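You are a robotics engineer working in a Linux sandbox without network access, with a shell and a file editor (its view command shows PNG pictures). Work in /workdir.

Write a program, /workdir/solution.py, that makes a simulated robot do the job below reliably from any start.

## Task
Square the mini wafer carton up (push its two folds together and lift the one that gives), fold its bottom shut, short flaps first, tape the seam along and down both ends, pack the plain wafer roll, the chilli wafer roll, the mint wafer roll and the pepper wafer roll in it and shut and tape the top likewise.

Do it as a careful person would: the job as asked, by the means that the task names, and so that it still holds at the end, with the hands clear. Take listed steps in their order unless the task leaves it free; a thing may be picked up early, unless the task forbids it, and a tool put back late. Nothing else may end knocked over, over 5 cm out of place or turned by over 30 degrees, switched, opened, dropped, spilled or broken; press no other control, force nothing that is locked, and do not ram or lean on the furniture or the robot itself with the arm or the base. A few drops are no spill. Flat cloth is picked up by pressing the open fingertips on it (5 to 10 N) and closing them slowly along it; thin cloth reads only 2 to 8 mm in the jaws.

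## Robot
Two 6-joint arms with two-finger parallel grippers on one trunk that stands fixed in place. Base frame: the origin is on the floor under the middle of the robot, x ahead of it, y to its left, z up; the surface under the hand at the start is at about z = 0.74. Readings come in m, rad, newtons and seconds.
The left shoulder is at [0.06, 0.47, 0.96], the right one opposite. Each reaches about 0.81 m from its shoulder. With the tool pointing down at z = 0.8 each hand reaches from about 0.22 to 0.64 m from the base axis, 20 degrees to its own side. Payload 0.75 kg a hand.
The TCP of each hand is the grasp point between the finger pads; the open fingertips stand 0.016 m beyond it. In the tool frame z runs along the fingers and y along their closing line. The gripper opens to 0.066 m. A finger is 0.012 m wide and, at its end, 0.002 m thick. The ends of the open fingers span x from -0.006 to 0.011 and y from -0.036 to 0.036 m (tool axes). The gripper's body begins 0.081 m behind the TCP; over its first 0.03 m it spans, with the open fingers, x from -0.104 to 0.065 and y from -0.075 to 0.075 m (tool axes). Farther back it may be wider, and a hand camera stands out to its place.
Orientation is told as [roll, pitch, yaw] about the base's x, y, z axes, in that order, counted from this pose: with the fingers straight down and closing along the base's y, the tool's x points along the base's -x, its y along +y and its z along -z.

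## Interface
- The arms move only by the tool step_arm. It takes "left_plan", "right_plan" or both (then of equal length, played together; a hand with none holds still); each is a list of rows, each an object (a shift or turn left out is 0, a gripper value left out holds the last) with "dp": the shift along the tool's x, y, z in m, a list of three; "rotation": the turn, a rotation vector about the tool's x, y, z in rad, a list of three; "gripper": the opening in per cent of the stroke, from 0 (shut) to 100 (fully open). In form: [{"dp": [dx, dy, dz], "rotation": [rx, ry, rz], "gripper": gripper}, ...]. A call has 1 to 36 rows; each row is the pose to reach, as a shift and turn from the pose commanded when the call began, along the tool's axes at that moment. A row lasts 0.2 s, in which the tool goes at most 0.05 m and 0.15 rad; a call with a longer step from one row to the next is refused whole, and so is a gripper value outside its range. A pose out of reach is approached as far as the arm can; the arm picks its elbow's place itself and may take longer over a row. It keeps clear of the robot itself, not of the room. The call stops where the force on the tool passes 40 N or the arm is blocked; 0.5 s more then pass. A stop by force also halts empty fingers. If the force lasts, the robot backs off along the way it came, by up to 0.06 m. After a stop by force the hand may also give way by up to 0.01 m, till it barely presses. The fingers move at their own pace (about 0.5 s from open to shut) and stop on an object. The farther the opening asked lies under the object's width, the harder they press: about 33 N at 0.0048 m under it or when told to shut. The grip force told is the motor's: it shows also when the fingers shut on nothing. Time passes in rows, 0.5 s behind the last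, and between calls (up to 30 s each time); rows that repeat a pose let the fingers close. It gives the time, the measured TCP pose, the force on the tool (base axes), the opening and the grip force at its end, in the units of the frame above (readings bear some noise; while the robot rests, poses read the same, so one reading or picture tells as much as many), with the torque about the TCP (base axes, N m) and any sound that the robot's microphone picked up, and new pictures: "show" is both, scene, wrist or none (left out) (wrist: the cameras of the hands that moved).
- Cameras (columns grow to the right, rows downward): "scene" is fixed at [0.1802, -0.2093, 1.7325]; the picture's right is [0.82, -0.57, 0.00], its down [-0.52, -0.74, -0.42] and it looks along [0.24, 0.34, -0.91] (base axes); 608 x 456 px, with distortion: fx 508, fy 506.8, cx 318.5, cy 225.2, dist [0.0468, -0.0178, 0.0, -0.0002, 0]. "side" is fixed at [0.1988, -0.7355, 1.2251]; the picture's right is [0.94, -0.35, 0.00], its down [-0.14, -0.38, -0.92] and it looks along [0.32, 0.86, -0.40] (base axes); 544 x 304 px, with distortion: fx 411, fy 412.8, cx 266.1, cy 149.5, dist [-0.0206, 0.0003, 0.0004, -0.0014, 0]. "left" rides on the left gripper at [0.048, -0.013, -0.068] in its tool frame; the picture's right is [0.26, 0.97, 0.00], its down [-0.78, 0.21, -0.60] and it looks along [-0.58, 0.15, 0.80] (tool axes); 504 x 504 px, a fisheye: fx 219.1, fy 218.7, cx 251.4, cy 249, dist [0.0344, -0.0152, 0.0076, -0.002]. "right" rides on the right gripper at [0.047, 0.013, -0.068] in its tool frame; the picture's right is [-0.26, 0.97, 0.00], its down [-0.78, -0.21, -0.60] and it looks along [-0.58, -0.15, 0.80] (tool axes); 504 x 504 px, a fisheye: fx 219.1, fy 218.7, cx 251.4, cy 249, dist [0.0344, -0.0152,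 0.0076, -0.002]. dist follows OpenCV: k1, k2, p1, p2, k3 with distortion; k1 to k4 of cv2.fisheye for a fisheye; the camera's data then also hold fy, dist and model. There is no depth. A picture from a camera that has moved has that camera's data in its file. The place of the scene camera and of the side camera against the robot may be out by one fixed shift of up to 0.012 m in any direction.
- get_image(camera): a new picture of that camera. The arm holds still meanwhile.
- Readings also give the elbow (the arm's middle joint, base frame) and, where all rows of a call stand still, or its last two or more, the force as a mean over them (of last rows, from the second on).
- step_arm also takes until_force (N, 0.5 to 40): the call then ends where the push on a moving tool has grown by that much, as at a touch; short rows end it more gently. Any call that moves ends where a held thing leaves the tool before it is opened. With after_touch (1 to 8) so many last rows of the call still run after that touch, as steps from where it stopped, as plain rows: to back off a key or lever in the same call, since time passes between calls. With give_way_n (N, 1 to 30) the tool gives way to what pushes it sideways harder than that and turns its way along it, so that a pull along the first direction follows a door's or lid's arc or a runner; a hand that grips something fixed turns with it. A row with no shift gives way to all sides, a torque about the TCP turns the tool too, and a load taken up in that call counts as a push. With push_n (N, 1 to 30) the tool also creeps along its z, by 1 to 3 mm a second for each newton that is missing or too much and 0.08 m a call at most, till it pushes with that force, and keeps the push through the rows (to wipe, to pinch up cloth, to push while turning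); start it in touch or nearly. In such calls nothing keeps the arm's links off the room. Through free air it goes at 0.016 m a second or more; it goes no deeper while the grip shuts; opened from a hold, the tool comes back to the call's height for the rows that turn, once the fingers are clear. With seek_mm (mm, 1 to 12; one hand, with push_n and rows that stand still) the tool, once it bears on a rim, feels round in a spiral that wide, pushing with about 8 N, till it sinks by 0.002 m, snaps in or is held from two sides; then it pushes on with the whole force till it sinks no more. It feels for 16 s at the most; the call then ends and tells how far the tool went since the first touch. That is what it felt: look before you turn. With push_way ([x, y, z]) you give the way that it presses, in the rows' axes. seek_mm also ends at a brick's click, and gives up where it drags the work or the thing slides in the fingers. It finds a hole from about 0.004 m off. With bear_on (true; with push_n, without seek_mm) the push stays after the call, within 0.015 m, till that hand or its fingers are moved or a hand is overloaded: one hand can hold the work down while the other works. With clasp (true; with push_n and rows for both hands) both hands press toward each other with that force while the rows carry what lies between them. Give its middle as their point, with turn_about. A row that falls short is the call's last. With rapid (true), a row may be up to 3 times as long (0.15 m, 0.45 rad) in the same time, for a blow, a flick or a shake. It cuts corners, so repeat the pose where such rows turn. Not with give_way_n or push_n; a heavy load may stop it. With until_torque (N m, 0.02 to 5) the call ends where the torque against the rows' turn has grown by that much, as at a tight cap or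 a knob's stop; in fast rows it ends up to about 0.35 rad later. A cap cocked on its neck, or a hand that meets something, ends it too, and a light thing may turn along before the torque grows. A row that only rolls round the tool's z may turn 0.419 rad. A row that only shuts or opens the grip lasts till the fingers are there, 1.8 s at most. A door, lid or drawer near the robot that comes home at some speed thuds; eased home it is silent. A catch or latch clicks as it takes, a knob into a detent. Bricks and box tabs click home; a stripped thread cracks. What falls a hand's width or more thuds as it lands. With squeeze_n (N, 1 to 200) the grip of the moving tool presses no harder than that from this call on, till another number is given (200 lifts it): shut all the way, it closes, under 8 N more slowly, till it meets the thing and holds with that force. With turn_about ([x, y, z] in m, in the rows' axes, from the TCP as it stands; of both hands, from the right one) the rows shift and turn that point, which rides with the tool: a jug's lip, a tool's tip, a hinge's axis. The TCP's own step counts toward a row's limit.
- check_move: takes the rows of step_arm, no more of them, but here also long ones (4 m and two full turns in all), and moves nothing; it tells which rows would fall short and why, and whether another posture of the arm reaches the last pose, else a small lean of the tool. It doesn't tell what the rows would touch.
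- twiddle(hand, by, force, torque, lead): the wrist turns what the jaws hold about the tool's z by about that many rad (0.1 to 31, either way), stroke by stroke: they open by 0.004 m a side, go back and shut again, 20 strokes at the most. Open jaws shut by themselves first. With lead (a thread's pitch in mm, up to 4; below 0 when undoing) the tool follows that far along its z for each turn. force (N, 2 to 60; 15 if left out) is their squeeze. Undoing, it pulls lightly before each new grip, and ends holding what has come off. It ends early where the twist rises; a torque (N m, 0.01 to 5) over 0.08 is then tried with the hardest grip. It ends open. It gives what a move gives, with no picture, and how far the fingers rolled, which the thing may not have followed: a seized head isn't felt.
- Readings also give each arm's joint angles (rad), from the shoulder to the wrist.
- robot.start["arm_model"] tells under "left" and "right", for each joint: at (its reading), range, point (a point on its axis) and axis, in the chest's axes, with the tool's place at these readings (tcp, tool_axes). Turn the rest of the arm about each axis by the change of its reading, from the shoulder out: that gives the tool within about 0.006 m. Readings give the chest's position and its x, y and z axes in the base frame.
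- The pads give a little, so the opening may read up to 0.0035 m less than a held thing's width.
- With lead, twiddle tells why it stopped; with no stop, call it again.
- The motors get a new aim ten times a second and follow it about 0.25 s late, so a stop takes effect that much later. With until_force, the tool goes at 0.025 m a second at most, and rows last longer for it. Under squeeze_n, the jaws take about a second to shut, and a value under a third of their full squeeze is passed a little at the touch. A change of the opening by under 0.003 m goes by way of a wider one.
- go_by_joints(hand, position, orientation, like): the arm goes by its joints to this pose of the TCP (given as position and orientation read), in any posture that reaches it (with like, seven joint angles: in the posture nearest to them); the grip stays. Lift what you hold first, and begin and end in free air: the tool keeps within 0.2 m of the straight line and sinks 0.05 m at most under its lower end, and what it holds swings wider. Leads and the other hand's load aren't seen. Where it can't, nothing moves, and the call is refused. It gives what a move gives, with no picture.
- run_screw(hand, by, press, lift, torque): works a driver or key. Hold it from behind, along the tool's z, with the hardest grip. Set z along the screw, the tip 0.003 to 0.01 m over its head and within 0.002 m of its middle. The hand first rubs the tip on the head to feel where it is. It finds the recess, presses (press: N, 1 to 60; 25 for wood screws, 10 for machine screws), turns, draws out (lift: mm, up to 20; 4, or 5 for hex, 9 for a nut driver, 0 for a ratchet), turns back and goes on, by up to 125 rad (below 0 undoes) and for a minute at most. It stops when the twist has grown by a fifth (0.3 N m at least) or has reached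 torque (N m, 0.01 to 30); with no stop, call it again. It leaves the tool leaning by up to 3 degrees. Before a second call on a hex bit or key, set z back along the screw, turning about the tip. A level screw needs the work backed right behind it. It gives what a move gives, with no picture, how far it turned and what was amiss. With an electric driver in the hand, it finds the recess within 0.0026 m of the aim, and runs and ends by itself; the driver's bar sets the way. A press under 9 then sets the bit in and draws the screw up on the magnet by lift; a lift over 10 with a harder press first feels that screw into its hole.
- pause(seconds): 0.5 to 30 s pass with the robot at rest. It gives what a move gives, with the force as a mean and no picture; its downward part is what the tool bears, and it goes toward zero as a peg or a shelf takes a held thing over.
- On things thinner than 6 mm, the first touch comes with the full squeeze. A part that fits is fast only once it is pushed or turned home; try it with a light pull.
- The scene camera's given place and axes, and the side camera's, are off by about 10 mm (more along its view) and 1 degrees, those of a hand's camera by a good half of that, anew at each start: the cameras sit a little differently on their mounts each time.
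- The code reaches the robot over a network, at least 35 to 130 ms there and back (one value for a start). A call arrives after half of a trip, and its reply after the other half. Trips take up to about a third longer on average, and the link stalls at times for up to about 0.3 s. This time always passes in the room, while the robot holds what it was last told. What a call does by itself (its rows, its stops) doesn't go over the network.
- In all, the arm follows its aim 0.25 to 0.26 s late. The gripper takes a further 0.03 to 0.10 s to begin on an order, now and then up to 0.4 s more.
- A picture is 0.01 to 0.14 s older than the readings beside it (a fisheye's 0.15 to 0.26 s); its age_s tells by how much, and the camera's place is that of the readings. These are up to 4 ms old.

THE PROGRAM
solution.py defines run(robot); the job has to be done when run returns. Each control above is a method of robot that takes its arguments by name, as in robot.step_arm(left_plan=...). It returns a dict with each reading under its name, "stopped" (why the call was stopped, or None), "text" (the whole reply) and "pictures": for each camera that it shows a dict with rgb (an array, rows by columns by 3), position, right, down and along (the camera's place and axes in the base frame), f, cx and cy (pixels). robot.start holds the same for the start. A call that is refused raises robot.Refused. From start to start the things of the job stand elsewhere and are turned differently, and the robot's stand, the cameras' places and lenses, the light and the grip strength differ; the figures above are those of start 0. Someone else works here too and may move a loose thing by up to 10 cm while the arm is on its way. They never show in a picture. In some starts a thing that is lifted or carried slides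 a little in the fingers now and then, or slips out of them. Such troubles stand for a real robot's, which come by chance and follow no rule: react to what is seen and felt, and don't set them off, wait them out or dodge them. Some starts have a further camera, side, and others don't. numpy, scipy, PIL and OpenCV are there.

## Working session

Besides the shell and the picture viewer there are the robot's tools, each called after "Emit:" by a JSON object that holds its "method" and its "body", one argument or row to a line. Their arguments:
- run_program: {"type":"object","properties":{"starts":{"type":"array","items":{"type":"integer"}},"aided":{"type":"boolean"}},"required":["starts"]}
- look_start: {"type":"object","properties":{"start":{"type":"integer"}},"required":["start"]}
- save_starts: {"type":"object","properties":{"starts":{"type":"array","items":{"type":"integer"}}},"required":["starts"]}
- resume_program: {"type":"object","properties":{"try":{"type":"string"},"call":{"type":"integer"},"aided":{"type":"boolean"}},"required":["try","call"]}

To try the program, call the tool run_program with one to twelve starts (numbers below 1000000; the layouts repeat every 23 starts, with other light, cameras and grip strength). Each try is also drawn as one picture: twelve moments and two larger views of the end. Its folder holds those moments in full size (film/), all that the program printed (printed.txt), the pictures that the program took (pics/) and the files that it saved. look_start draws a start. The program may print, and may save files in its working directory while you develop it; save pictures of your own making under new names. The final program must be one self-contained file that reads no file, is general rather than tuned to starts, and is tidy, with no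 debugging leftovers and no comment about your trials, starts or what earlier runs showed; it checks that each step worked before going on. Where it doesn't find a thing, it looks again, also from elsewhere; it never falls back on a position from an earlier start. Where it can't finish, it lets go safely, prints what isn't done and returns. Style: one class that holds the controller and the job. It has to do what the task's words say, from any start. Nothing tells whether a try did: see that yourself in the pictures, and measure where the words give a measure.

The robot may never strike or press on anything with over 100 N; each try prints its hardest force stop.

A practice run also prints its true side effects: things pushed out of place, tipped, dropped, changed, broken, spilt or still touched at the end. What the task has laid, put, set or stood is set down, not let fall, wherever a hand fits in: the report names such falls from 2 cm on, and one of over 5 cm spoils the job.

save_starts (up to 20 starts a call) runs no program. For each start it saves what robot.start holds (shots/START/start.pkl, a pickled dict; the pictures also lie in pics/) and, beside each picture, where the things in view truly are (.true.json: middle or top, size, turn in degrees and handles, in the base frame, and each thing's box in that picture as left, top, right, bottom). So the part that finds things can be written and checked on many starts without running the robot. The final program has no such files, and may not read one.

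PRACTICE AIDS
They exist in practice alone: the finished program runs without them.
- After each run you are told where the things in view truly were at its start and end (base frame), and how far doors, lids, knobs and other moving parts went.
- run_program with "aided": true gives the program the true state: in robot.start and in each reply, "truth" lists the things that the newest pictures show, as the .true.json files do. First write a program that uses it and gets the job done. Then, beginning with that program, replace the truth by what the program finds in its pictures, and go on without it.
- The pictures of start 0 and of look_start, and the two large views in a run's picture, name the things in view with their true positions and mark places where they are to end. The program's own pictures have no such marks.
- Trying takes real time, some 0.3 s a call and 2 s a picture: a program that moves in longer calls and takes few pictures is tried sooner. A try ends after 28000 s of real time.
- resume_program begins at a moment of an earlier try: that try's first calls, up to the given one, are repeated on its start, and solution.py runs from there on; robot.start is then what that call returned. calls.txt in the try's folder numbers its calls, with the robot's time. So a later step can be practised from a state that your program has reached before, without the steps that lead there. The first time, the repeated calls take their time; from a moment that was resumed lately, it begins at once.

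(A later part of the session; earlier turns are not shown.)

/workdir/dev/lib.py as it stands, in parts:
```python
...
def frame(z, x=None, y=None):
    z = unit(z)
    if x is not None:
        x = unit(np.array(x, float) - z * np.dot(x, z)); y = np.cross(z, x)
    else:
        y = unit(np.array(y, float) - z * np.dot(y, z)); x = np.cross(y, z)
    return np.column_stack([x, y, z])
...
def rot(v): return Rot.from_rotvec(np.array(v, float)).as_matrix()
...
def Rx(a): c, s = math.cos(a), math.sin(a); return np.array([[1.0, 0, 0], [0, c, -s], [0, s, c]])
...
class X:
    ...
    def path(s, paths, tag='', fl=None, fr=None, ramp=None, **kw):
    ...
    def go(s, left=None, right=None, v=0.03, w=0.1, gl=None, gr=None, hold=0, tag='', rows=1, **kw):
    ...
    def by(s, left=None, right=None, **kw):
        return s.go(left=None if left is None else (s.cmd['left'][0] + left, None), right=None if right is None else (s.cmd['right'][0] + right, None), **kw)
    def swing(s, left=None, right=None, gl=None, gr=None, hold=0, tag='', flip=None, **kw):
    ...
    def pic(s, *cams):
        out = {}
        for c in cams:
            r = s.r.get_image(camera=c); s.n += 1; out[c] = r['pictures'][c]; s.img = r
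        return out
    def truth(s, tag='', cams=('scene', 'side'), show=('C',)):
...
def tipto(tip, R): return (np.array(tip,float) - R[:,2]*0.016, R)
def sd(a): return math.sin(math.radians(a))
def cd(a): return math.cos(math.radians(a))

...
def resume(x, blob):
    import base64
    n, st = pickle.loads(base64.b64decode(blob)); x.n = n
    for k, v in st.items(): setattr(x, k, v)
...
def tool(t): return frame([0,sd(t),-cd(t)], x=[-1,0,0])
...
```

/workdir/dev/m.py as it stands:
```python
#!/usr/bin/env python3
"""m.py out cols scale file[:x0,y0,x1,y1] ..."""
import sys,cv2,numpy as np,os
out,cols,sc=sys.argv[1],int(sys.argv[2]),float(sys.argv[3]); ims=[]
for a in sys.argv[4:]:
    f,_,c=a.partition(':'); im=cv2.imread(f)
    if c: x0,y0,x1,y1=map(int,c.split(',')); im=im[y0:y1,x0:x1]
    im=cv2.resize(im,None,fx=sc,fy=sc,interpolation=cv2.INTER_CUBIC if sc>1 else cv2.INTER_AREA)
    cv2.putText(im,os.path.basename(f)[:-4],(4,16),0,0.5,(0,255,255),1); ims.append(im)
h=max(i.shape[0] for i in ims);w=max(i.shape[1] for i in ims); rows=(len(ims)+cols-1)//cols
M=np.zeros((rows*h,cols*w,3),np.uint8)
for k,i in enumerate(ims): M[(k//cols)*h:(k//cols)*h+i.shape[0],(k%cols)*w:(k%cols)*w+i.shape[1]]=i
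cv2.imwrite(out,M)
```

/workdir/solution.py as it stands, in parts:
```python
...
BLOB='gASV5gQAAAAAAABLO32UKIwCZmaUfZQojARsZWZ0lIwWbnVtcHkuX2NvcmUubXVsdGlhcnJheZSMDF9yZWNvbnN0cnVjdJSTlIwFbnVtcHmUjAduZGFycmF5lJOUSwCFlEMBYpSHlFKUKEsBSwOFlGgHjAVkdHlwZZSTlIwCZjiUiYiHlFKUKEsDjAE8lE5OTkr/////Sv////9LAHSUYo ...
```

View /workdir/tmp/a.png

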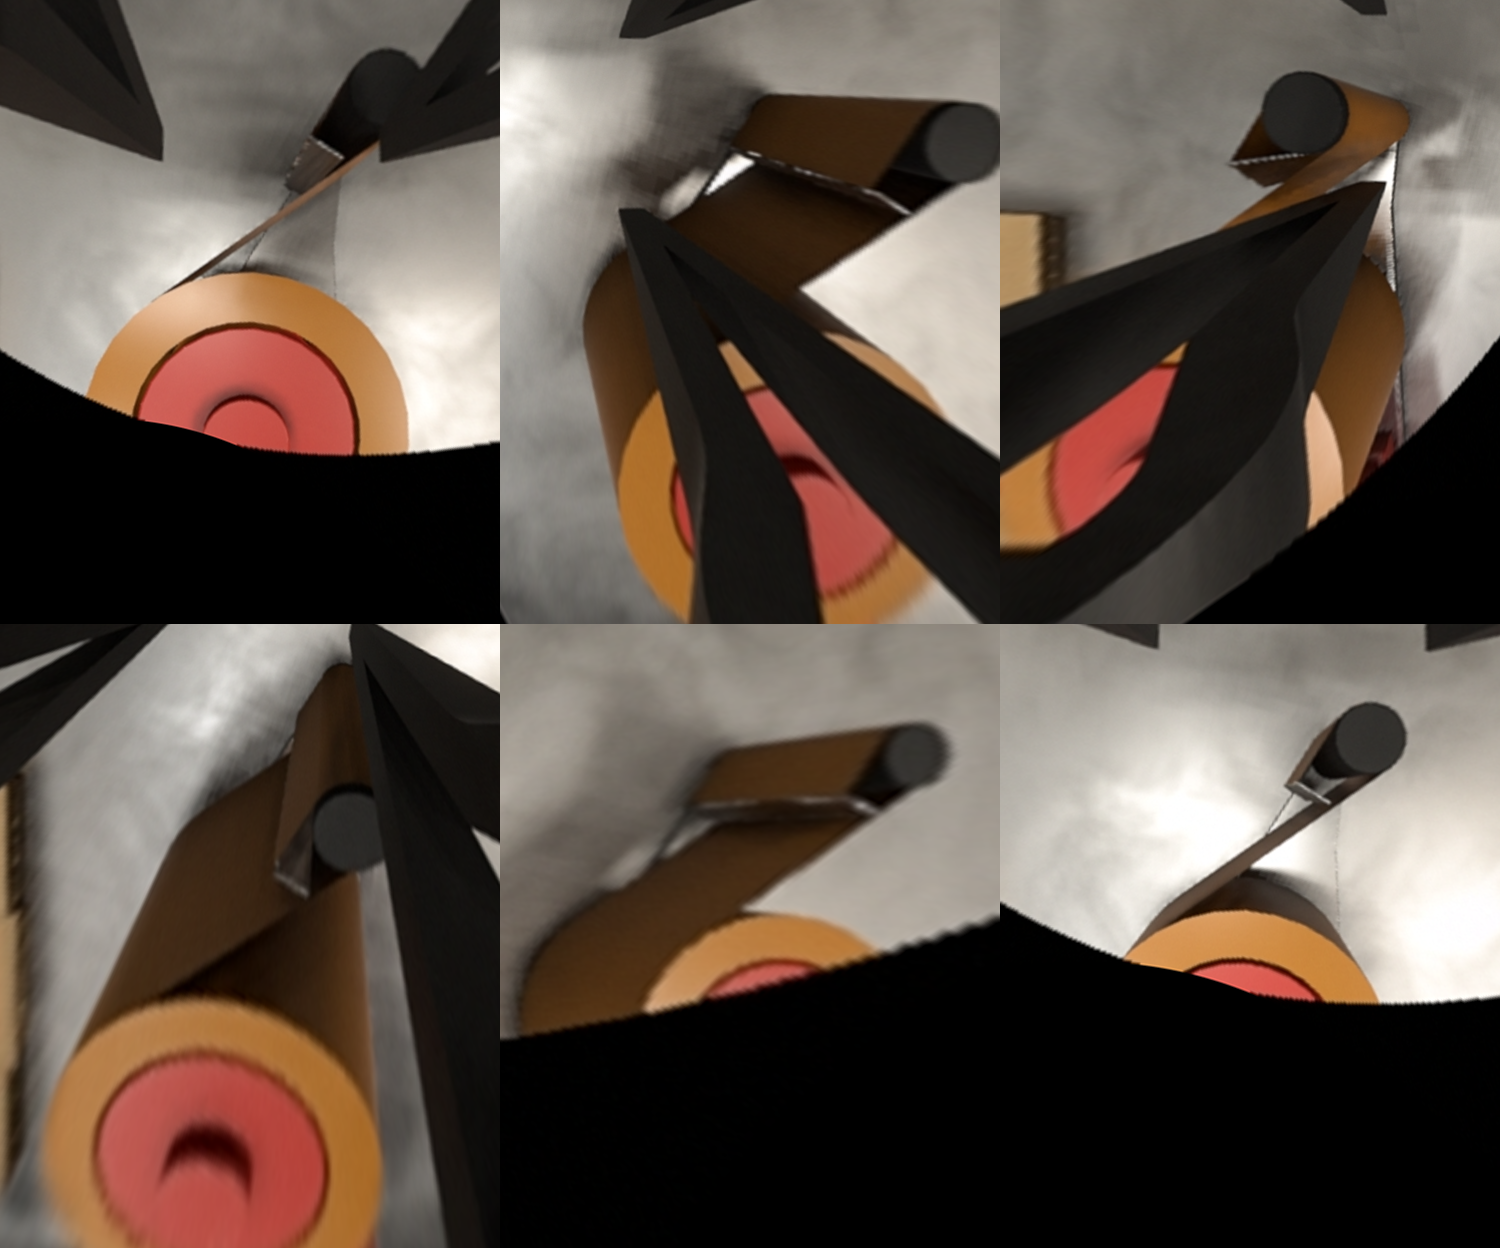

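```bash
cd /workdir; cat > dev/e1.py <<'E'
def run(robot):
    x = X(robot); resume(x,BLOB); print(x.cmd['left'][0],x.cmd['right'][0])
    C=np.array([0.436,-0.042,0.0])
    def h1(z,g,back=0,tau=45,u=0.014):
        R=tool(tau); n=np.array([0,cd(tau),sd(tau)])
        return tipto(C+[0.082,0.074-u,z]+n*(g/2+0.002)-R[:,2]*back,R)
    R2=frame([sd(50),0,-cd(50)],x=EY)
    def h2(dx,dy,z): return tipto(C+[dx,dy,z],R2)
    x.go(left=(x.cmd['left'][0]*[1,1,0]+[0,0,1.02],None),right=(x.cmd['right'][0]*[1,1,0]+[0,0,1.03],None))
    x.swing(left=h2(-0.12,-0.02,1.0),right=h1(0.97,0.066,0.04),gl=0,gr=100,tag='pre')
    x.go(left=h2(-0.09,-0.02,0.94),right=h1(0.935,0.066),tag='at')
    x.go(left=h2(-0.082,-0.02,0.887),right=h1(0.887,0.066),v=0.012,fl=[0,0,-5],fr=[0,0,-5],hold=2,tag='down'); x.truth()
    for g in (0.045,0.022):
        x.go(right=h1(0.887,g),rows=3,gr=g/0.066*100,hold=2,tag=f'g{g}'); x.truth(cams=('side',))
    x.pic('scene')
    def onA(b,r=0.05,off=0.008): return h2(-0.085,0.074-r*sd(b)+off*cd(b),0.893+r*cd(b)+off*sd(b))
    x.go(left=[h2(-0.13,-0.02,0.92),h2(-0.14,0.06,0.97),onA(38,off=0.025),onA(40)],fl=[0,0,0],ramp=1,hold=1,tag='take'); x.truth(cams=('side',))
    x.go(right=h1(0.89,0.04),gr=60,fr=[0,0,0],rows=2)
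    x.go(right=h1(0.90,0.04,0.09),tag='out'); x.truth(cams=('side',))
    x.go(left=[onA(b,off=0.004) for b in (55,70,85,93)],fl=[0,0,-10],hold=1,tag='A'); x.truth()
    def onB(b,r=0.05,off=0.004): return tipto(C+[0.03,-0.074+r*sd(b)-off*cd(b),0.893+r*cd(b)+off*sd(b)],tool(45))
    x.go(right=[tipto(C+[0.03,-0.10,1.0],tool(45)),onB(-10,off=0.015)],gr=0)
    x.go(right=[onB(b) for b in (10,30,50,70,85,93)],v=0.015,fr=[0,0,-10],hold=15,tag='B'); x.truth()
    x.by(left=[-0.02,0.02,0.08],right=[0,-0.02,0.08],fl=[0,0,0],fr=[0,0,0],ramp=1,tag='off'); x.truth()
E
python3 dev/mk.py dev/e1.py 25 64
```

```text
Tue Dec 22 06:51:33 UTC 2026
/workdir/runs/025_start15 64 62  None
dry run ok
```

Emit:
{"method": "resume_program", "body": {
  "try": "runs/025_start15",
  "call": 64,
  "aided": true
}}

```text
start 15: the program ran to its end; ended at 119 s after 26 calls; force stops 0; side effects: mixed case front bottom is still touched; picture: runs/028_start15/film.png
truly, at the start (base frame, m): mini wafer carton middle [0.365, 0.032, 0.742], turned -90.0 degrees; plain wafer roll middle [0.25, 0.27, 0.765], turned -88.0 degrees; mini wafer carton inside top [0.33, 0.032, 0.816], turned -90.0 degrees; chilli wafer roll middle [0.336, 0.262, 0.765], turned -93.0 degrees; mint wafer roll middle [0.422, 0.27, 0.765], turned -89.0 degrees; pepper wafer roll middle [0.508, 0.262, 0.765], turned -92.0 degrees; mini wafer carton front bottom flap middle [0.287, 0.032, 0.742], turned to 0.0 degrees (shut 90.0, open 0.0); mini wafer carton back bottom flap middle [0.287, -0.112, 0.751], turned to 0.0 degrees (shut 90.0, open 0.0); mini wafer carton left bottom flap middle [0.291, 0.08, 0.748], turned to 0.0 degrees (shut 90.0, open 0.0); mini wafer carton back wall middle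 [0.365, -0.112, 0.751], turned to 178.0 degrees (shut 90.0, open 0.0); mini wafer carton left wall middle [0.365, 0.08, 0.748], turned to 2.0 degrees (shut 90.0, open 0.0); mini wafer carton front top flap middle [0.443, 0.032, 0.742], turned to 0.0 degrees (shut 90.0, open 0.0); mini wafer carton back top flap middle [0.443, -0.112, 0.751], turned to 0.0 degrees (shut 90.0, open 0.0); mini wafer carton left top flap middle [0.439, 0.08, 0.748], turned to 0.0 degrees (shut 90.0, open 0.0)
truly, at the end (base frame, m): mini wafer carton middle [0.352, -0.083, 0.965], turned -168.0 degrees; plain wafer roll middle [0.25, 0.27, 0.765], turned -88.0 degrees; mini wafer carton inside top [0.367, -0.16, 0.943], turned -168.0 degrees; chilli wafer roll middle [0.336, 0.262, 0.765], turned -93.0 degrees; mint wafer roll middle [0.422, 0.27, 0.765], turned -89.0 degrees; pepper wafer roll middle [0.508, 0.262, 0.765], turned -92.0 degrees; mini wafer carton left bottom flap middle [0.453, -0.151, 0.944], turned to 71.0 degrees (shut 90.0, open 0.0); mini wafer carton left wall middle [0.477, -0.114, 0.904], turned to 89.3 degrees (shut 90.0, open 0.0); mini wafer carton front top flap middle [0.335, -0.035, 0.907], turned to 0.1 degrees (shut 90.0, open 0.0); mini wafer carton front bottom flap middle [0.37, -0.134, 1.021], turned to 6.6 degrees (shut 90.0, open 0.0); mini wafer carton left top flap middle [0.46, -0.068, 0.848], turned to 0.4 degrees (shut 90.0, open 0.0); mini wafer carton back bottom flap middle [0.381, -0.244, 0.927], turned to -0.8 degrees (shut 90.0, open 0.0); mini wafer carton back wall middle [0.364, -0.195, 0.869], turned to 90.7 degrees (shut 90.0, open 0.0); mini wafer carton right wall middle [0.24, -0.165, 0.931], turned to 89.3 degrees (shut 90.0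, open 0.0); mini wafer carton right bottom flap middle [0.283, -0.192, 0.968], turned to 60.6 degrees (shut 90.0, open 0.0); mini wafer carton right top flap middle [0.224, -0.119, 0.875], turned to -0.0 degrees (shut 90.0, open 0.0)
truly, parts that move: mini wafer carton front bottom flap turns from 90 (shut) to 0 (open) degrees: 0 at the start, -1.4 to 23.5 on the way, 6.6 at the end; mini wafer carton back bottom flap turns from 90 (shut) to 0 (open) degrees: 0 at the start, -1.5 to 0 on the way, -0.8 at the end; mini wafer carton left bottom flap turns from 90 (shut) to 0 (open) degrees: 0 at the start, 0 to 108.4 on the way, 71 at the end; mini wafer carton back wall turns from 90 (shut) to 0 (open) degrees: 178 at the start, 87.5 to 178 on the way, 90.7 at the end; mini wafer carton left wall turns from 90 (shut) to 0 (open) degrees: 2 at the start, 2 to 92.5 on the way, 89.3 at the end; mini wafer carton front top flap turns from 90 (shut) to 0 (open) degrees: 0 at the start, -0.6 to 1.5 on the way, 0.1 at the end; mini wafer carton back top flap turns from 90 (shut) to 0 (open) degrees: 0 at the start, 0 to 9.3 on the way, 9.3 at the end; mini wafer carton left top flap turns from 90 (shut) to 0 (open) degrees: 0 at the start, 0 to 2.6 on the way, 0.4 at the end
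[0.38 0.22 1.  ] [ 0.41  -0.115  1.002]
#66 pre |l 302,-63,1008 e=-2,-1,-3 eR=-0,1,0 F=-1,7,-2 g=0.1/0 |r 518,3,1032 e=-0,-1,-2 eR=-0,0,-0 F=-5,-3,-2 g=65.5/0
#67 at |l 333,-62,949 e=-1,0,-1 eR=-0,0,0 F=0,-2,2 g=0.1/0 |r 518,31,967 e=-0,-1,-4 eR=-1,0,-0 F=-2,-1,-1 g=65.5/0
#68 down |l 340,-60,889 e=-1,2,-8 eR=0,0,0 F=-1,-1,4 g=0.1/0 |r 517,31,920 e=-1,-1,-3 eR=-0,0,0 F=5,3,8 g=64.3/0
#70  walls r/b/l 87.4/92.6/87.4 bottom f/b/l/r -0.8/-0.8/108.4/97.7 top f/b/l/r 0.9/?/0/-0 | C [0.417, 0.007, 0.854] yaw -169.0 tilt 90
#71 g0.045 |r 516,25,921 e=-3,1,6 eR=0,-0,0 F=5,6,5 g=47.4/0
#72  walls r/b/l 90/90/90 bottom f/b/l/r 4/-0.8/85.4/100.9 top f/b/l/r -0.6/?/0/-0 | C [0.416, 0.003, 0.854] yaw -170.0 tilt 90
#73 g0.022 STOP=stopped in row 5 (right hand): the held thing left the tool; the commanded pose is now the |r 518,15,916 e=0,-1,9 eR=0,-1,1 F=4,4,7 g=23.0/3
#74  walls r/b/l 92.5/87.5/92.5 bottom f/b/l/r 23.4/-0.8/78.4/102.4 top f/b/l/r 0.4/?/0/-0 | C [0.416, 0.006, 0.854] yaw -173.0 tilt 90
#76 take |l 338,9,957 e=-0,3,10 eR=-1,-0,-0 F=-0,4,0 g=0.1/0
#77  walls r/b/l 90/90/90 bottom f/b/l/r 22.5/-0.8/82.2/82.6 top f/b/l/r 0.5/?/0/-0 | C [0.417, 0.013, 0.855] yaw -176.0 tilt 90
#79 out |r 517,-44,1003 e=-1,-2,13 eR=1,-1,0 F=6,5,-0 g=39.9/0
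#80  walls r/b/l 89.4/90.6/89.4 bottom f/b/l/r 7/-0.8/75.1/63.1 top f/b/l/r -0.5/?/0/-0 | C [0.419, -0.022, 0.936] yaw -178.0 tilt 129
#81 A |l 336,-14,898 e=-2,4,-7 eR=0,1,0 F=-0,-1,2 g=0.1/0
#83  walls r/b/l 89.4/90.6/89.4 bottom f/b/l/r 6.9/?/73.2/62.7 top f/b/l/r -0.5/2.1/0/-0 | C [0.419, -0.033, 0.929] yaw -175.0 tilt 121
#85 B |r 475,-80,957 e=9,-3,52 eR=4,-3,-2 F=1,-6,37 g=9.7/22
#87  walls r/b/l 89.2/90.8/89.2 bottom f/b/l/r 7.4/?/72/61.9 top f/b/l/r 0.1/9.3/2.6/-0 | C [0.363, -0.062, 0.918] yaw -172.0 tilt 120
#88 off |l 319,3,994 e=1,1,10 eR=-1,0,-0 F=2,-6,-0 g=0.1/0 |r 466,-99,996 e=-0,-2,10 eR=1,-1,0 F=0,0,-4 g=2.6/22
#90  walls r/b/l 89.3/90.7/89.3 bottom f/b/l/r 6.6/-0.8/71/60.6 top f/b/l/r 0.1/?/0.4/-0 | C [0.352, -0.082, 0.965] yaw -168.0 tilt 130
```

```bash
cd /workdir; ls runs/028_start15/pics/*.png; P=runs/028_start15/pics; python3 dev/m.py tmp/a.png 3 2 $(ls $P/*side.png | head -5 | sed 's/$/:130,0,430,240/') $(ls $P/*scene.png | head -2 | sed 's/$/:280,60,580,300/')
```

```text
runs/028_start15/pics/086_side.png
runs/028_start15/pics/092_scene.png
runs/028_start15/pics/093_side.png
runs/028_start15/pics/095_side.png
runs/028_start15/pics/098_side.png
runs/028_start15/pics/099_scene.png
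runs/028_start15/pics/101_side.png
runs/028_start15/pics/105_side.png
runs/028_start15/pics/107_scene.png
runs/028_start15/pics/108_side.png
runs/028_start15/pics/112_scene.png
runs/028_start15/pics/113_side.png
runs/028_start15/pics/115_scene.png
runs/028_start15/pics/116_side.png
```

View /workdir/tmp/a.png

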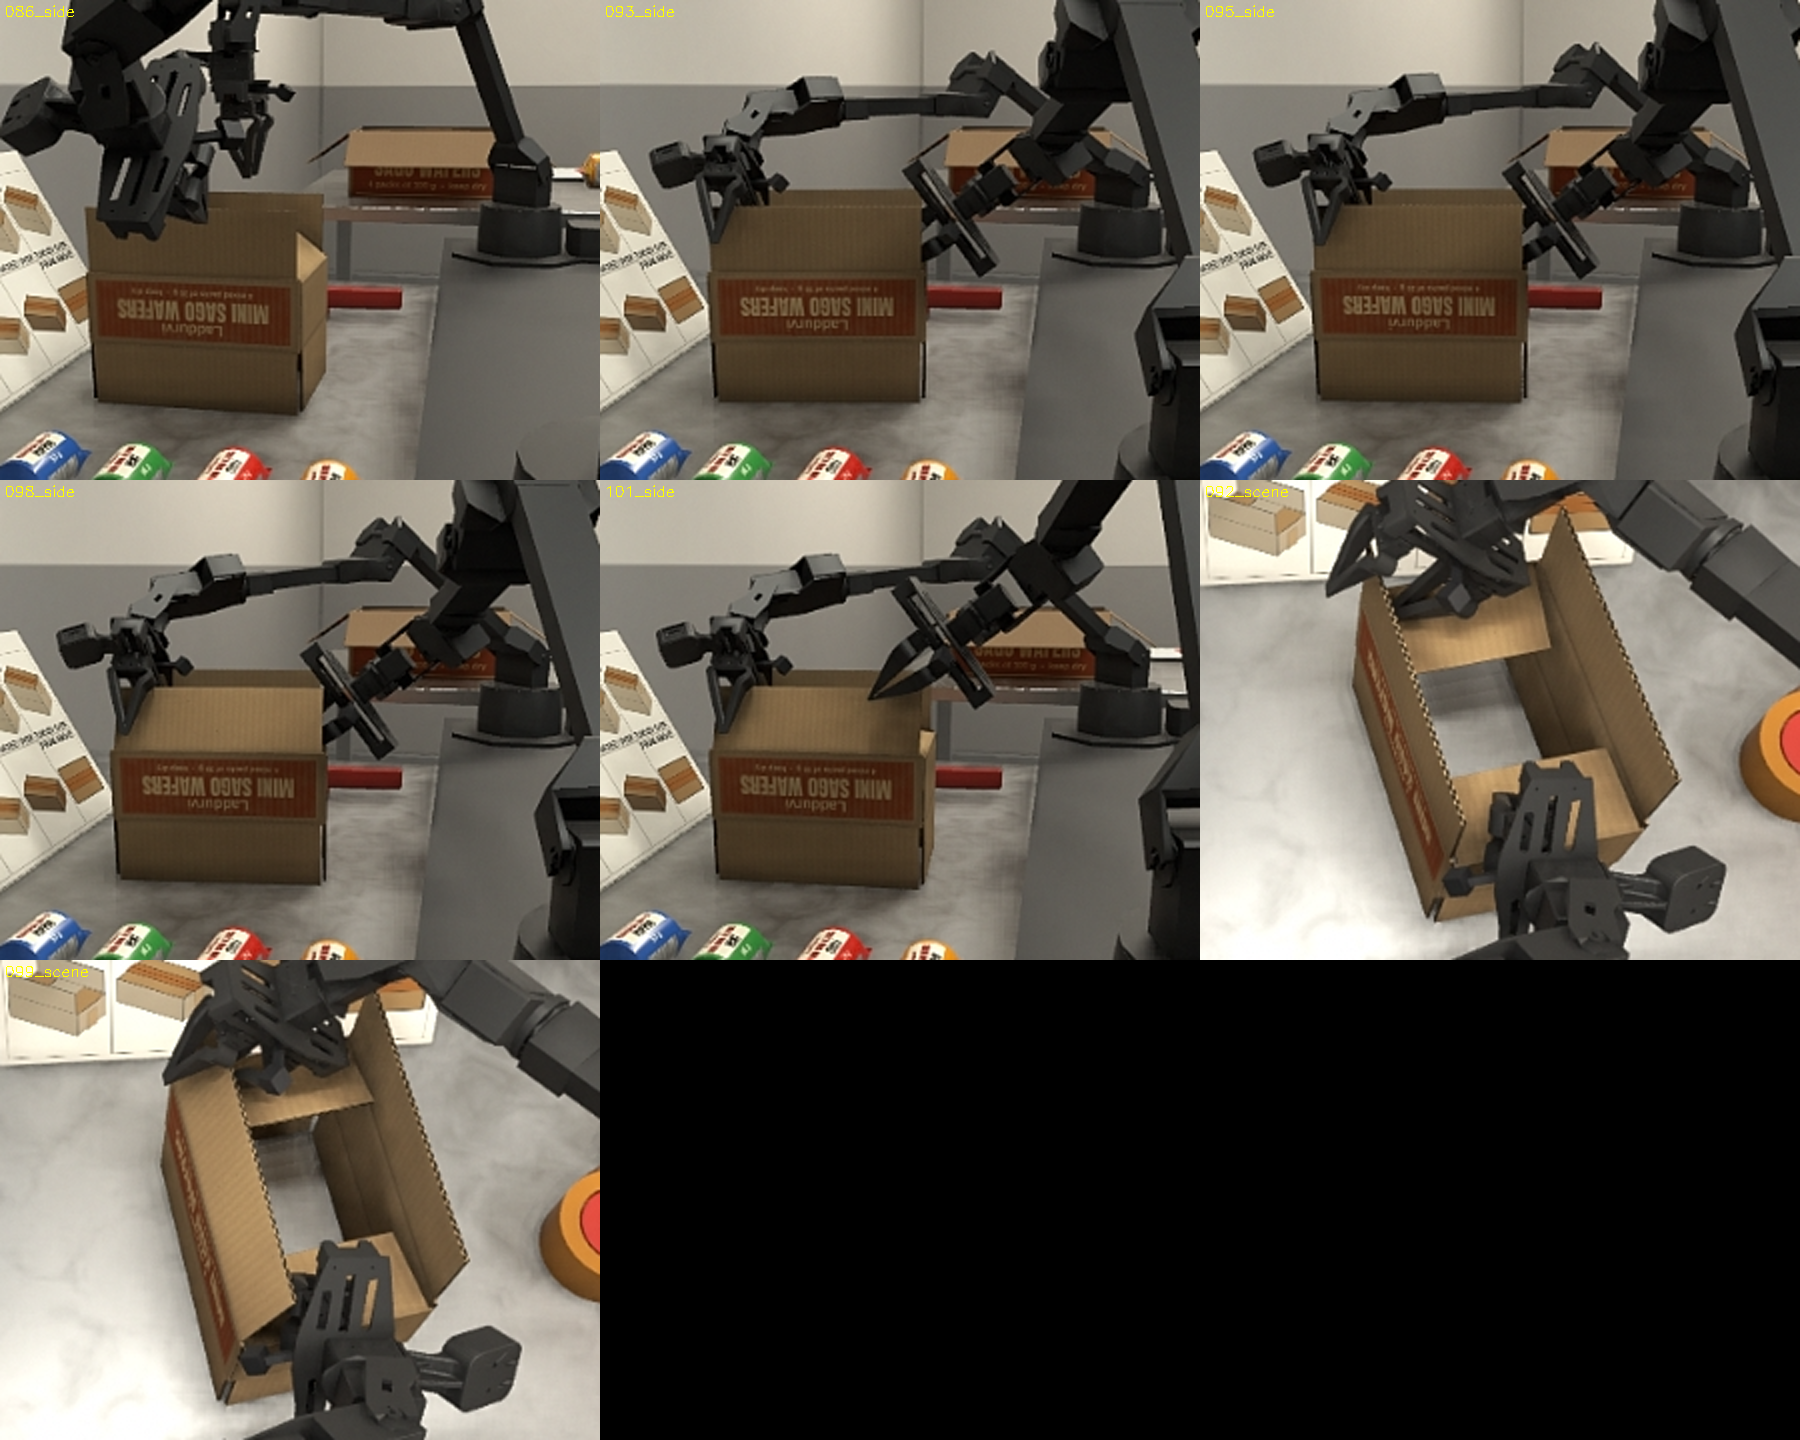

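```bash
cd /workdir; for r in 019 020 021 022 024; do echo "== $r"; sed -n '/^def run/,/^BLOB/p' runs/${r}_start15/solution.py | grep -v ^BLOB; done; for r in 021 022 024; do echo "== $r"; cut -c1-190 runs/${r}_start15/printed.txt; done
```

```text
== 019
def run(robot):
    x = X(robot)
    xc=0.365; gl,gr=0.003,0.017
    L=lambda y,z=0.74: poke(xc,y,-24,gl,z); Rr=lambda y,z=0.74: poke(xc,y,25,gr,z)
    x.joints('left',*L(0.175,0.85)); x.joints('right',*Rr(-0.255,0.85))
    x.go(left=L(0.172,0.76), right=Rr(-0.252,0.76), gl=gl/0.066*100, gr=gr/0.066*100, hold=1)
    x.go(left=L(0.172,0.737), right=Rr(-0.252,0.737), v=0.006, hold=2, tag='down')
    x.go(left=L(0.150,0.739), right=Rr(-0.230,0.739), v=0.005, hold=2, tag='in')
    x.truth(cams=('side',)); x.pic('right','left')
    for F in (10,18,25):
        x.go(left=(None,None),right=(None,None),fl=[0,-F,0],fr=[0,F,0],rows=4,hold=3,tag=f'F{F}'); x.truth(cams=('side',))
    for k in range(2):
        x.by(right=[0,0.002,0.012], v=0.004, hold=2, tag='lift'); T=x.truth(cams=('side',))
== 020
def run(robot):
    x = X(robot); resume(x,BLOB)
    for k in range(3):
        x.by(right=[0,0.001,0.010], v=0.004, hold=2, tag='lift'); T=x.truth(cams=('side',))

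== 021
def run(robot):
    x = X(robot); resume(x,BLOB)
    xc=0.365
    def P(th,yo): return np.array([xc,yo-0.24-0.145*cd(th),0.7436+0.145*sd(th)])
    def Rr(th,yo,t=25): p=P(th,yo); return tipto(p-tool(t)[:,1]*0.009,tool(t))
    def dirn(th): return unit([0,0.24+0.145*cd(th),-0.145*sd(th)])
    yo=0.151
    x.go(left=poke(xc,yo,-24,0.0,0.741),right=[Rr(t,yo) for t in (20,30,40,50)],v=0.01,fl=[0,-10,-1],fr=dirn(50)*10,gl=0,hold=2,tag='50'); x.truth(cams=('side',))
    yo=0.07
    x.go(left=[poke(xc,0.1,-24,0.0,0.741),poke(xc,yo,-42,0.0,0.741)],right=[Rr(50,0.1),Rr(50,yo)],v=0.01,w=0.05,hold=2,tag='shift'); x.truth(cams=('side',))
    x.go(right=[Rr(t,yo) for t in (60,70,80,88)],v=0.01,fl=[0,-10,-1],fr=dirn(88)*11,hold=2,tag='88'); x.truth(cams=('side',))
    x.go(right=(None,None),fr=[0,8,-22],rows=3,hold=1,tag='press')
    x.go(left=[poke(xc,yo+0.03,-42,0,0.76),poke(xc,yo+0.13,-42,0,0.83)],fl=[0,0,0],ramp=1,tag='away'); x.truth(cams=('side',))
    x.go(right=[Rr(t,yo) for t in (95,105,115)],v=0.01,fr=[0,4,-15],hold=2,tag='115'); x.truth(cams=('side',))
    x.go(right=[Rr(t,yo) for t in (125,135)],v=0.01,fr=[0,2,-10],hold=2,tag='135'); x.truth(cams=('side',))
    x.go(right=[Rr(t,yo) for t in (125,115,105,95,85)],v=0.01,fr=[0,0,0],hold=2,tag='85'); x.truth(cams=('side',))
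    x.by(right=[0,-0.06,0.05],tag='off'); x.truth(cams=('side','scene'))

== 022
def run(robot):
    x = X(robot); resume(x,BLOB)
    xc=0.365
    def P(th,yo): return np.array([xc,yo-0.24-0.145*cd(th),0.7436+0.145*sd(th)])
    def Rr(th,yo,t=25): p=P(th,yo); return tipto(p-tool(t)[:,1]*0.009,tool(t))
    def dirn(th): return unit([0,0.24+0.145*cd(th),-0.145*sd(th)])
    yo=0.151
    x.go(left=poke(xc,yo,-24,0.0,0.741),right=[Rr(t,yo) for t in (20,30,40,50)],v=0.015,fl=[0,-10,-1],fr=dirn(50)*10,gl=0,tag='50')
    yo=0.06; xc=0.465
    x.go(left=[poke(xc-0.04,0.08,-24,0.0,0.741),poke(xc,yo,-42,0.0,0.741)],right=[Rr(50,0.08),Rr(50,yo)],v=0.015,w=0.07,tag='shift')
    x.go(right=[Rr(t,yo) for t in (60,70,80,86)],v=0.015,fl=[0,-10,-1],fr=dirn(88)*11,tag='88')
    x.go(right=(None,None),fr=[0,8,-22],rows=3,tag='press')
    x.go(left=[poke(xc,yo+0.03,-42,0,0.76),poke(xc,yo+0.13,-42,0,0.85)],fl=[0,0,0],ramp=1,tag='away')
    x.go(right=[Rr(t,yo) for t in (95,105,115,125,132)],v=0.015,fr=[0,2,-12],hold=1,tag='135')
    x.go(right=[Rr(t,yo) for t in (125,115,105,95,80)],v=0.02,fr=[0,0,0],ramp=1,tag='85')
    x.by(right=[0,-0.06,0.06],tag='off'); T=x.truth(cams=('side','scene'))
    B=np.array(T['C back wall']['centre']); yaw=T['C']['yaw']+90; f=np.array([cd(yaw),sd(yaw),0]); l=np.cross(Z,f)
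    RP=frame(f*cd(8)-Z*sd(8),x=-l); G=B-f*0.072
    x.go(right=(G-f*0.09+Z*0.1-l*0.1,None),gr=70)
    x.swing(right=(G-f*0.08+Z*0.012,RP),tag='pre'); x.pic('right')
    x.go(right=(G,RP),v=0.02,tag='in'); x.go(gr=0,hold=2,tag='pinch'); x.truth(cams=('side',))
    x.by(right=[0,0,0.07],tag='up')
    W=np.array([0.38,-0.03,0.74])
    RS=frame(-Z,x=-EY)
    x.go(right=(W+[0.074,0,0.072+0.081+0.03+0.06],Ry(math.radians(-12))@RS),tag='turn'); x.truth(cams=('side',))

== 024
def run(robot):
    x = X(robot); resume(x,BLOB)
    RS=frame(-Z,x=-EY)
    x.joints('right',[0.44,-0.07,0.96],RS); x.joints('left',[0.38,0.2,1.0],tool(-50))
    x.go(right=([0.44,-0.07,0.922],RS),v=0.015,hold=1,tag='set'); x.go(gr=60,hold=1); x.by(right=[0,0,0.08]); T=x.truth()
    C,yaw=boxpose(T); print(C,yaw)
    def tip(s,al,r=0.05,off=0.006): 
        d=np.array([0,-s*sd(al),cd(al)]); n=np.array([0,s*cd(al),sd(al)])
        return tipto(np.array([C[0],C[1]+s*0.12,0.889])+d*r+n*off,tool(-s*50))
    x.swing(right=([0.38,-0.22,1.02],tool(50)),gr=0)
    x.go(left=tip(1,-25),right=tip(-1,-25),gl=0,tag='pre')
    for a0,a1 in ((0,45),(45,90),(90,115)):
        A=np.linspace(a0,a1,4)
        x.go(left=[tip(1,a) for a in A],right=[tip(-1,a) for a in A],v=0.015,hold=2,tag=f'{a1}'); x.truth(cams=('side',))
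    x.pic('scene')
    x.by(left=[0,0.05,0.12],right=[0,-0.05,0.12],tag='off'); x.truth()

== 021
#19 50 |l 366,154,759 e=1,-6,3 eR=-0,-0,-0 F=0,8,-2 g=0.1/18 |r 367,-192,874 e=2,5,9 eR=1,-1,-0 F=0,-6,3 g=17.1/0
#20  walls r/b/l 58.4/121.6/58.4 bottom f/b/l/r 0.1/0/0/-0 top f/b/l/r 0/0/0/? | C [0.362, 0.022, 0.743] yaw -90.0 tilt 1
#21 shift |l 365,81,754 e=-0,-1,0 eR=0,-0,-0 F=0,11,2 g=0.1/17 |r 366,-273,872 e=1,5,7 eR=1,-1,0 F=3,-6,7 g=16.7/0
#22  walls r/b/l 56.8/123.2/56.8 bottom f/b/l/r 0.1/?/0/-0 top f/b/l/r 0/0/0/? | C [0.359, -0.056, 0.742] yaw -89.0 tilt 0
#23 88 |r 364,-190,898 e=-1,-0,-2 eR=-0,0,0 F=-4,-12,5 g=15.8/0
#24  walls r/b/l 93.7/86.3/93.7 bottom f/b/l/r 0.1/0/0/-0 top f/b/l/r 0.1/0/0/? | C [0.358, -0.062, 0.743] yaw -89.0 tilt 1
#25 press |r 364,-190,896 e=-1,-0,-3 eR=-0,0,0 F=2,-7,19 g=17.6/1
#26 away |l 364,213,842 e=-1,1,-2 eR=0,0,-0 F=3,-2,-2 g=0.1/17
#27  walls r/b/l 95.1/84.9/95.1 bottom f/b/l/r 0.3/0/0/-0 top f/b/l/r 0.1/0/0/? | C [0.358, -0.065, 0.742] yaw -89.0 tilt 0
#28 115 |r 357,-123,874 e=-8,1,-12 eR=-1,1,0 F=-1,0,6 g=17.8/1
#29  walls r/b/l 124.4/55.6/124.4 bottom f/b/l/r 0.9/0/0/-0 top f/b/l/r 0.1/0/0/? | C [0.357, -0.069, 0.742] yaw -89.0 tilt 0
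#30 135 |r 364,-85,856 e=-1,-3,-1 eR=-0,0,0 F=-4,-8,14 g=17.4/1
#31  walls r/b/l 135/45/135 bottom f/b/l/r 0.9/0/0/-0 top f/b/l/r 0.1/0/0/? | C [0.361, -0.053, 0.742] yaw -89.0 tilt 0
#32 85 |r 363,-198,898 e=-2,-1,-1 eR=-0,0,0 F=3,2,-1 g=17.4/0
#33  walls r/b/l 91.1/88.9/91.1 bottom f/b/l/r 0.9/0/0/-0 top f/b/l/r 0.1/0/0/? | C [0.357, -0.065, 0.742] yaw -88.0 tilt 0
#34 off |r 364,-259,949 e=-1,-1,0 eR=-0,-0,0 F=4,1,-0 g=17.4/0
#36  walls r/b/l 81.4/98.6/81.4 bottom f/b/l/r 0.9/0/0/-0 top f/b/l/r ?/0/0/-0 | C [0.357, -0.065, 0.742] yaw -88.0 tilt 0
== 022
#19 50 |l 365,154,759 e=0,-6,2 eR=-0,-0,-0 F=1,8,-2 g=0.1/17 |r 366,-192,874 e=1,5,9 eR=1,-1,-0 F=0,-6,3 g=16.8/0
#20 shift STOP=stopped in row 12 (left hand): the force on the tool passed its limit at 40 N (the reading |l 428,81,760 e=-37,9,6 eR=15,-0,-1 F=2,-0,0 g=0.1/0 |r 463,-267,874 e=-2,21,8 eR=1,
#21 88 |r 470,-216,898 e=5,-11,-1 eR=-1,-1,-1 F=-2,-20,0 g=13.9/0
#22 press |r 466,-216,893 e=1,-11,-6 eR=-2,1,0 F=-4,-18,16 g=15.4/0
#23 away |l 467,200,871 e=2,-2,8 eR=-1,-1,-0 F=5,-2,-3 g=0.1/0
#24 135 |r 461,-98,857 e=-4,-0,-5 eR=-1,0,0 F=-3,-6,7 g=17.3/0
#25 85 |r 466,-216,904 e=1,4,7 eR=1,-1,0 F=4,1,-2 g=17.3/0
#26 off |r 463,-276,964 e=-2,4,7 eR=0,-1,0 F=1,0,-2 g=17.3/0
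#28  walls r/b/l 74.6/105.4/74.6 bottom f/b/l/r ?/0/0/-0 top f/b/l/r ?/0/0/-0 | C [0.45, -0.047, 0.742] yaw -86.0 tilt 0
#30 pre |r 303,-93,901 e=1,3,4 eR=0,-0,-0 F=1,0,2 g=46.6/0
#32 in |r 383,-85,892 e=2,5,7 eR=1,-1,-0 F=-2,-3,2 g=46.6/0
#33 pinch |r 383,-84,892 e=2,6,7 eR=1,-1,0 F=-1,-3,2 g=2.6/22
#34  walls r/b/l 74.5/105.5/74.5 bottom f/b/l/r 0.2/-2/0/-0 top f/b/l/r 1.8/0/0/-0 | C [0.444, -0.048, 0.746] yaw -86.0 tilt 3
#35 up |r 383,-87,958 e=1,3,3 eR=0,-0,-0 F=-1,-0,-4 g=2.4/22
#36 turn |r 453,-28,990 e=-1,2,7 eR=1,-2,0 F=-4,-4,-2 g=2.4/22
#37  walls r/b/l 75/105/75 bottom f/b/l/r 0.2/-0.7/0/-0 top f/b/l/r ?/0/0/-0 | C [0.326, 0.002, 0.894] yaw -87.0 tilt 77
== 024
#40 set |r 440,-71,919 e=-0,-1,-3 eR=-0,0,0 F=6,6,4 g=2.6/22
#44  walls r/b/l 74.8/105.2/74.8 bottom f/b/l/r 0.2/-1.3/0/-0 top f/b/l/r ?/0/0/-0 | C [0.294, -0.041, 0.854] yaw -88.0 tilt 90
[ 0.367 -0.057  0.854] -88.0
#46 pre |l 368,103,943 e=1,1,1 eR=0,-0,-0 F=-2,3,-1 g=0.1/0 |r 367,-217,941 e=-0,-1,-1 eR=-0,-0,0 F=1,-1,2 g=0.1/17
#47 45 |l 371,48,940 e=4,4,1 eR=0,-0,0 F=-3,8,3 g=0.1/0 |r 369,-162,939 e=2,-4,0 eR=-1,-0,-0 F=-3,-7,2 g=0.1/17
#48  walls r/b/l 84.7/95.3/84.7 bottom f/b/l/r -1/-1.5/39.6/43.3 top f/b/l/r 1/?/0/-0 | C [0.296, -0.059, 0.854] yaw -89.0 tilt 90
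#49 90 |l 370,25,911 e=3,-1,6 eR=-0,-0,0 F=-1,5,6 g=0.1/0 |r 368,-141,908 e=1,-2,3 eR=0,-1,-0 F=1,-1,4 g=0.1/18
#50  walls r/b/l 87.3/92.7/87.3 bottom f/b/l/r -1.5/-1.5/87.6/81.7 top f/b/l/r ?/0.4/0/-0 | C [0.295, -0.066, 0.854] yaw -89.0 tilt 90
#51 115 |l 369,25,895 e=2,-2,11 eR=-1,-0,0 F=-0,1,10 g=0.1/0 |r 368,-140,887 e=1,1,4 eR=0,0,-0 F=1,0,4 g=0.1/17
#52  walls r/b/l 87.3/92.7/87.3 bottom f/b/l/r -1.5/-1.5/107/101.2 top f/b/l/r ?/0.3/0/-0 | C [0.294, -0.066, 0.854] yaw -89.0 tilt 90
#54 off |l 366,78,1002 e=-1,0,-2 eR=0,0,0 F=-0,0,-3 g=0.1/0 |r 368,-191,1002 e=1,0,-2 eR=-0,0,-0 F=0,-0,-2 g=0.1/18
#56  walls r/b/l 87/93/87 bottom f/b/l/r -1.4/-1.4/56.4/52.2 top f/b/l/r 1.5/?/0/-0 | C [0.291, -0.055, 0.854] yaw -89.0 tilt 90
```

```bash
cd /workdir; cat > dev/geo.py <<'E'
import numpy as np
def boxpts(x,y,z,n=(3,3,3)):
    return np.array([[a,b,c] for a in np.linspace(*x,n[0]) for b in np.linspace(*y,n[1]) for c in np.linspace(*z,n[2])])
def finger(sg,g,n=24):
    P=[]
    for L in np.linspace(0,0.09,n):
        w=0.006+0.135*L; t=min(0.002+0.27*L,0.026)
        for a in (-w,0,w):
            for b in (0,t): P.append([a,sg*(g/2+b),0.016-L])
    return np.array(P)
RAIL=boxpts((-0.03,0.03),(-0.075,0.075),(-0.111,-0.081),(4,16,3))
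D405=boxpts((-0.104,-0.03),(-0.022,0.022),(-0.125,-0.081),(8,4,4))
FISH=boxpts((0.03,0.065),(-0.026,0.026),(-0.09,-0.062),(4,4,3))
MOTOR=boxpts((-0.03,0.03),(-0.03,0.03),(-0.2,-0.111),(3,3,6))
BODY=np.vstack([RAIL,D405,FISH,MOTOR])
def hand(g): return np.vstack([finger(1,g),finger(-1,g),BODY])
def rectdist(P,o,e1,l1,e2,l2):
    """distance of points from rectangle o+a e1+b e2, a in l1, b in l2"""
    d=P-o; a=np.clip(d@e1,*l1); b=np.clip(d@e2,*l2)
    return np.linalg.norm(d-a[:,None]*e1-b[:,None]*e2,axis=1)
E
cat > tmp/st.py <<'E'
import sys; sys.path.insert(0,'/workdir/dev')
from lib import *; from geo import *
# local: X = s inward from short hinge, Y = u inward from long hinge A, Z up from the short hinge
def ori(th,tau,rho,up):
    z=np.array([sd(th),0,-cd(th)]); R=frame(z,y=[0,-1,0])   # +y finger = outer
    R=Rx(math.radians(-tau))@rot(z*math.radians(rho))@R
    return R
def place(R,tip,g): return np.array(tip)-R@np.array([0,-(g/2+0.001),0.016])
def ev(R,p,g,up):
    O=finger(1,g)@R.T+p; I=finger(-1,g)@R.T+p; B=(BODY*[up,1,1])@R.T+p
    def ang(P):
        r=np.hypot(P[:,1],P[:,2]-0.0037); m=(P[:,0]>0.005)&(r<0.072); return np.degrees(np.arctan2(P[:,1],P[:,2]-0.0037))[m],r[m]
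    a,r=ang(O); 
    if len(a)==0: be,rc=-99,0
    else: a=a+np.degrees(0.002/r); k=a.argmax(); be,rc=a[k],r[k]
    b=max(be,0); fa=lambda P: rectdist(P,np.array([0,0,0.0037]),EX,(0.005,0.24),np.array([0,sd(b),cd(b)]),(0,0.072)).min()-0.002
    fb=lambda P: rectdist(P,np.array([0,0.148,0.0037]),EX,(0.005,0.24),Z,(0,0.072)).min()-0.002
    rim=lambda P: rectdist(P,np.zeros(3),EY,(0,0.148),Z,(-0.08,0.002)).min()
    ai,ri=ang(I); ci=fa(I) if (len(ai)==0 or ai.min()>b) else -fa(I)-0.004
    return dict(beta=be,r=rc,outer=fa(O),inner=ci,bodyA=fa(B),B=min(fb(B),fb(I)),rim=min(rim(I),rim(B)),wall=rectdist(O,np.zeros(3),EX,(0,0.24),Z,(-0.08,0.004)).min())
def show(th,tau,rho,g,tip,up):
    R=ori(th,tau,rho,up); e=ev(R,place(R,tip,g),g,up)
    print(th,tau,rho,g,tip,'camup',R[2,0]*up>0 and 'fish' or 'd405',{k:round(v*(1 if k=='beta' else 1000)) for k,v in e.items()}, 'outer tip',np.round((np.array(tip)+R[:,1]*g)*1000))
if __name__=='__main__':
    R=ori(45,0,20,1); print(R)
    for th in (35,45):
      for tau,rho,g in ((10,20,.066),(20,10,.066),(20,20,.066),(30,20,.066),(30,40,.066),(40,40,.066),(30,40,.04),(40,30,.04),(40,30,.03),(35,20,.03)):
        show(th,tau,rho if R[2,1]>0 else -rho,g,(0.038,0.03,-0.004),1 if R[2,0]>0 else -1)
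E
python3 tmp/st.py
```

```text
[[ 0.6645 -0.2418  0.7071]
 [-0.342  -0.9397 -0.    ]
 [ 0.6645 -0.2418 -0.7071]]
35 10 -20 0.066 (0.038, 0.03, -0.004) camup fish {'beta': -11, 'r': 72, 'outer': 13, 'inner': 26, 'bodyA': 17, 'B': 54, 'rim': 15, 'wall': 33} outer tip [ 56. -29.  20.]
35 20 -10 0.066 (0.038, 0.03, -0.004) camup fish {'beta': -6, 'r': 70, 'outer': 6, 'inner': 27, 'bodyA': 20, 'B': 40, 'rim': 14, 'wall': 36} outer tip [ 47. -29.  24.]
35 20 -20 0.066 (0.038, 0.03, -0.004) camup fish {'beta': -2, 'r': 70, 'outer': 1, 'inner': 26, 'bodyA': 23, 'B': 41, 'rim': 13, 'wall': 36} outer tip [ 56. -24.  29.]
35 30 -20 0.066 (0.038, 0.03, -0.004) camup fish {'beta': 7, 'r': 69, 'outer': -1, 'inner': 25, 'bodyA': 29, 'B': 30, 'rim': 11, 'wall': 39} outer tip [ 56. -17.  38.]
35 30 -40 0.066 (0.038, 0.03, -0.004) camup fish {'beta': 20, 'r': 71, 'outer': 0, 'inner': 24, 'bodyA': 27, 'B': 26, 'rim': 12, 'wall': 39} outer tip [73. -2. 42.]
35 40 -40 0.066 (0.038, 0.03, -0.004) camup d405 {'beta': 28, 'r': 70, 'outer': 0, 'inner': 23, 'bodyA': 30, 'B': 13, 'rim': 10, 'wall': 44} outer tip [73.  7. 47.]
35 30 -40 0.04 (0.038, 0.03, -0.004) camup fish {'beta': 39, 'r': 26, 'outer': 0, 'inner': 12, 'bodyA': 25, 'B': 20, 'rim': 12, 'wall': 21} outer tip [59. 11. 24.]
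35 40 -30 0.04 (0.038, 0.03, -0.004) camup fish {'beta': 40, 'r': 70, 'outer': 0, 'inner': 19, 'bodyA': 28, 'B': 12, 'rim': 9, 'wall': 24} outer tip [54. 11. 27.]
35 40 -30 0.03 (0.038, 0.03, -0.004) camup fish {'beta': 54, 'r': 26, 'outer': 0, 'inner': 8, 'bodyA': 28, 'B': 10, 'rim': 9, 'wall': 19} outer tip [50. 16. 19.]
35 35 -20 0.03 (0.038, 0.03, -0.004) camup fish {'beta': 46, 'r': 20, 'outer': 0, 'inner': 13, 'bodyA': 23, 'B': 21, 'rim': 10, 'wall': 14} outer tip [46. 10. 17.]
45 10 -20 0.066 (0.038, 0.03, -0.004) camup fish {'beta': -11, 'r': 70, 'outer': 12, 'inner': 25, 'bodyA': 15, 'B': 60, 'rim': 9, 'wall': 35} outer tip [ 54. -28.  22.]
45 20 -10 0.066 (0.038, 0.03, -0.004) camup fish {'beta': -6, 'r': 71, 'outer': 6, 'inner': 27, 'bodyA': 17, 'B': 48, 'rim': 8, 'wall': 37} outer tip [ 46. -28.  26.]
45 20 -20 0.066 (0.038, 0.03, -0.004) camup fish {'beta': -2, 'r': 70, 'outer': 1, 'inner': 26, 'bodyA': 25, 'B': 50, 'rim': 7, 'wall': 37} outer tip [ 54. -23.  32.]
45 30 -20 0.066 (0.038, 0.03, -0.004) camup fish {'beta': 8, 'r': 72, 'outer': 0, 'inner': 25, 'bodyA': 31, 'B': 43, 'rim': 5, 'wall': 40} outer tip [ 54. -16.  41.]
45 30 -40 0.066 (0.038, 0.03, -0.004) camup fish {'beta': 20, 'r': 71, 'outer': 0, 'inner': 24, 'bodyA': 28, 'B': 28, 'rim': 6, 'wall': 43} outer tip [68.  1. 47.]
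45 40 -40 0.066 (0.038, 0.03, -0.004) camup fish {'beta': 28, 'r': 71, 'outer': 0, 'inner': 23, 'bodyA': 32, 'B': 16, 'rim': 5, 'wall': 49} outer tip [68. 11. 51.]
45 30 -40 0.04 (0.038, 0.03, -0.004) camup fish {'beta': 38, 'r': 30, 'outer': 0, 'inner': 15, 'bodyA': 25, 'B': 24, 'rim': 6, 'wall': 24} outer tip [56. 13. 27.]
45 40 -30 0.04 (0.038, 0.03, -0.004) camup fish {'beta': 41, 'r': 72, 'outer': 0, 'inner': 19, 'bodyA': 28, 'B': 16, 'rim': 4, 'wall': 26} outer tip [52. 13. 29.]
45 40 -30 0.03 (0.038, 0.03, -0.004) camup fish {'beta': 52, 'r': 28, 'outer': 0, 'inner': 11, 'bodyA': 24, 'B': 14, 'rim': 4, 'wall': 21} outer tip [49. 17. 21.]
45 35 -20 0.03 (0.038, 0.03, -0.004) camup fish {'beta': 45, 'r': 22, 'outer': 0, 'inner': 16, 'bodyA': 19, 'B': 24, 'rim': 4, 'wall': 14} outer tip [45. 11. 18.]
```

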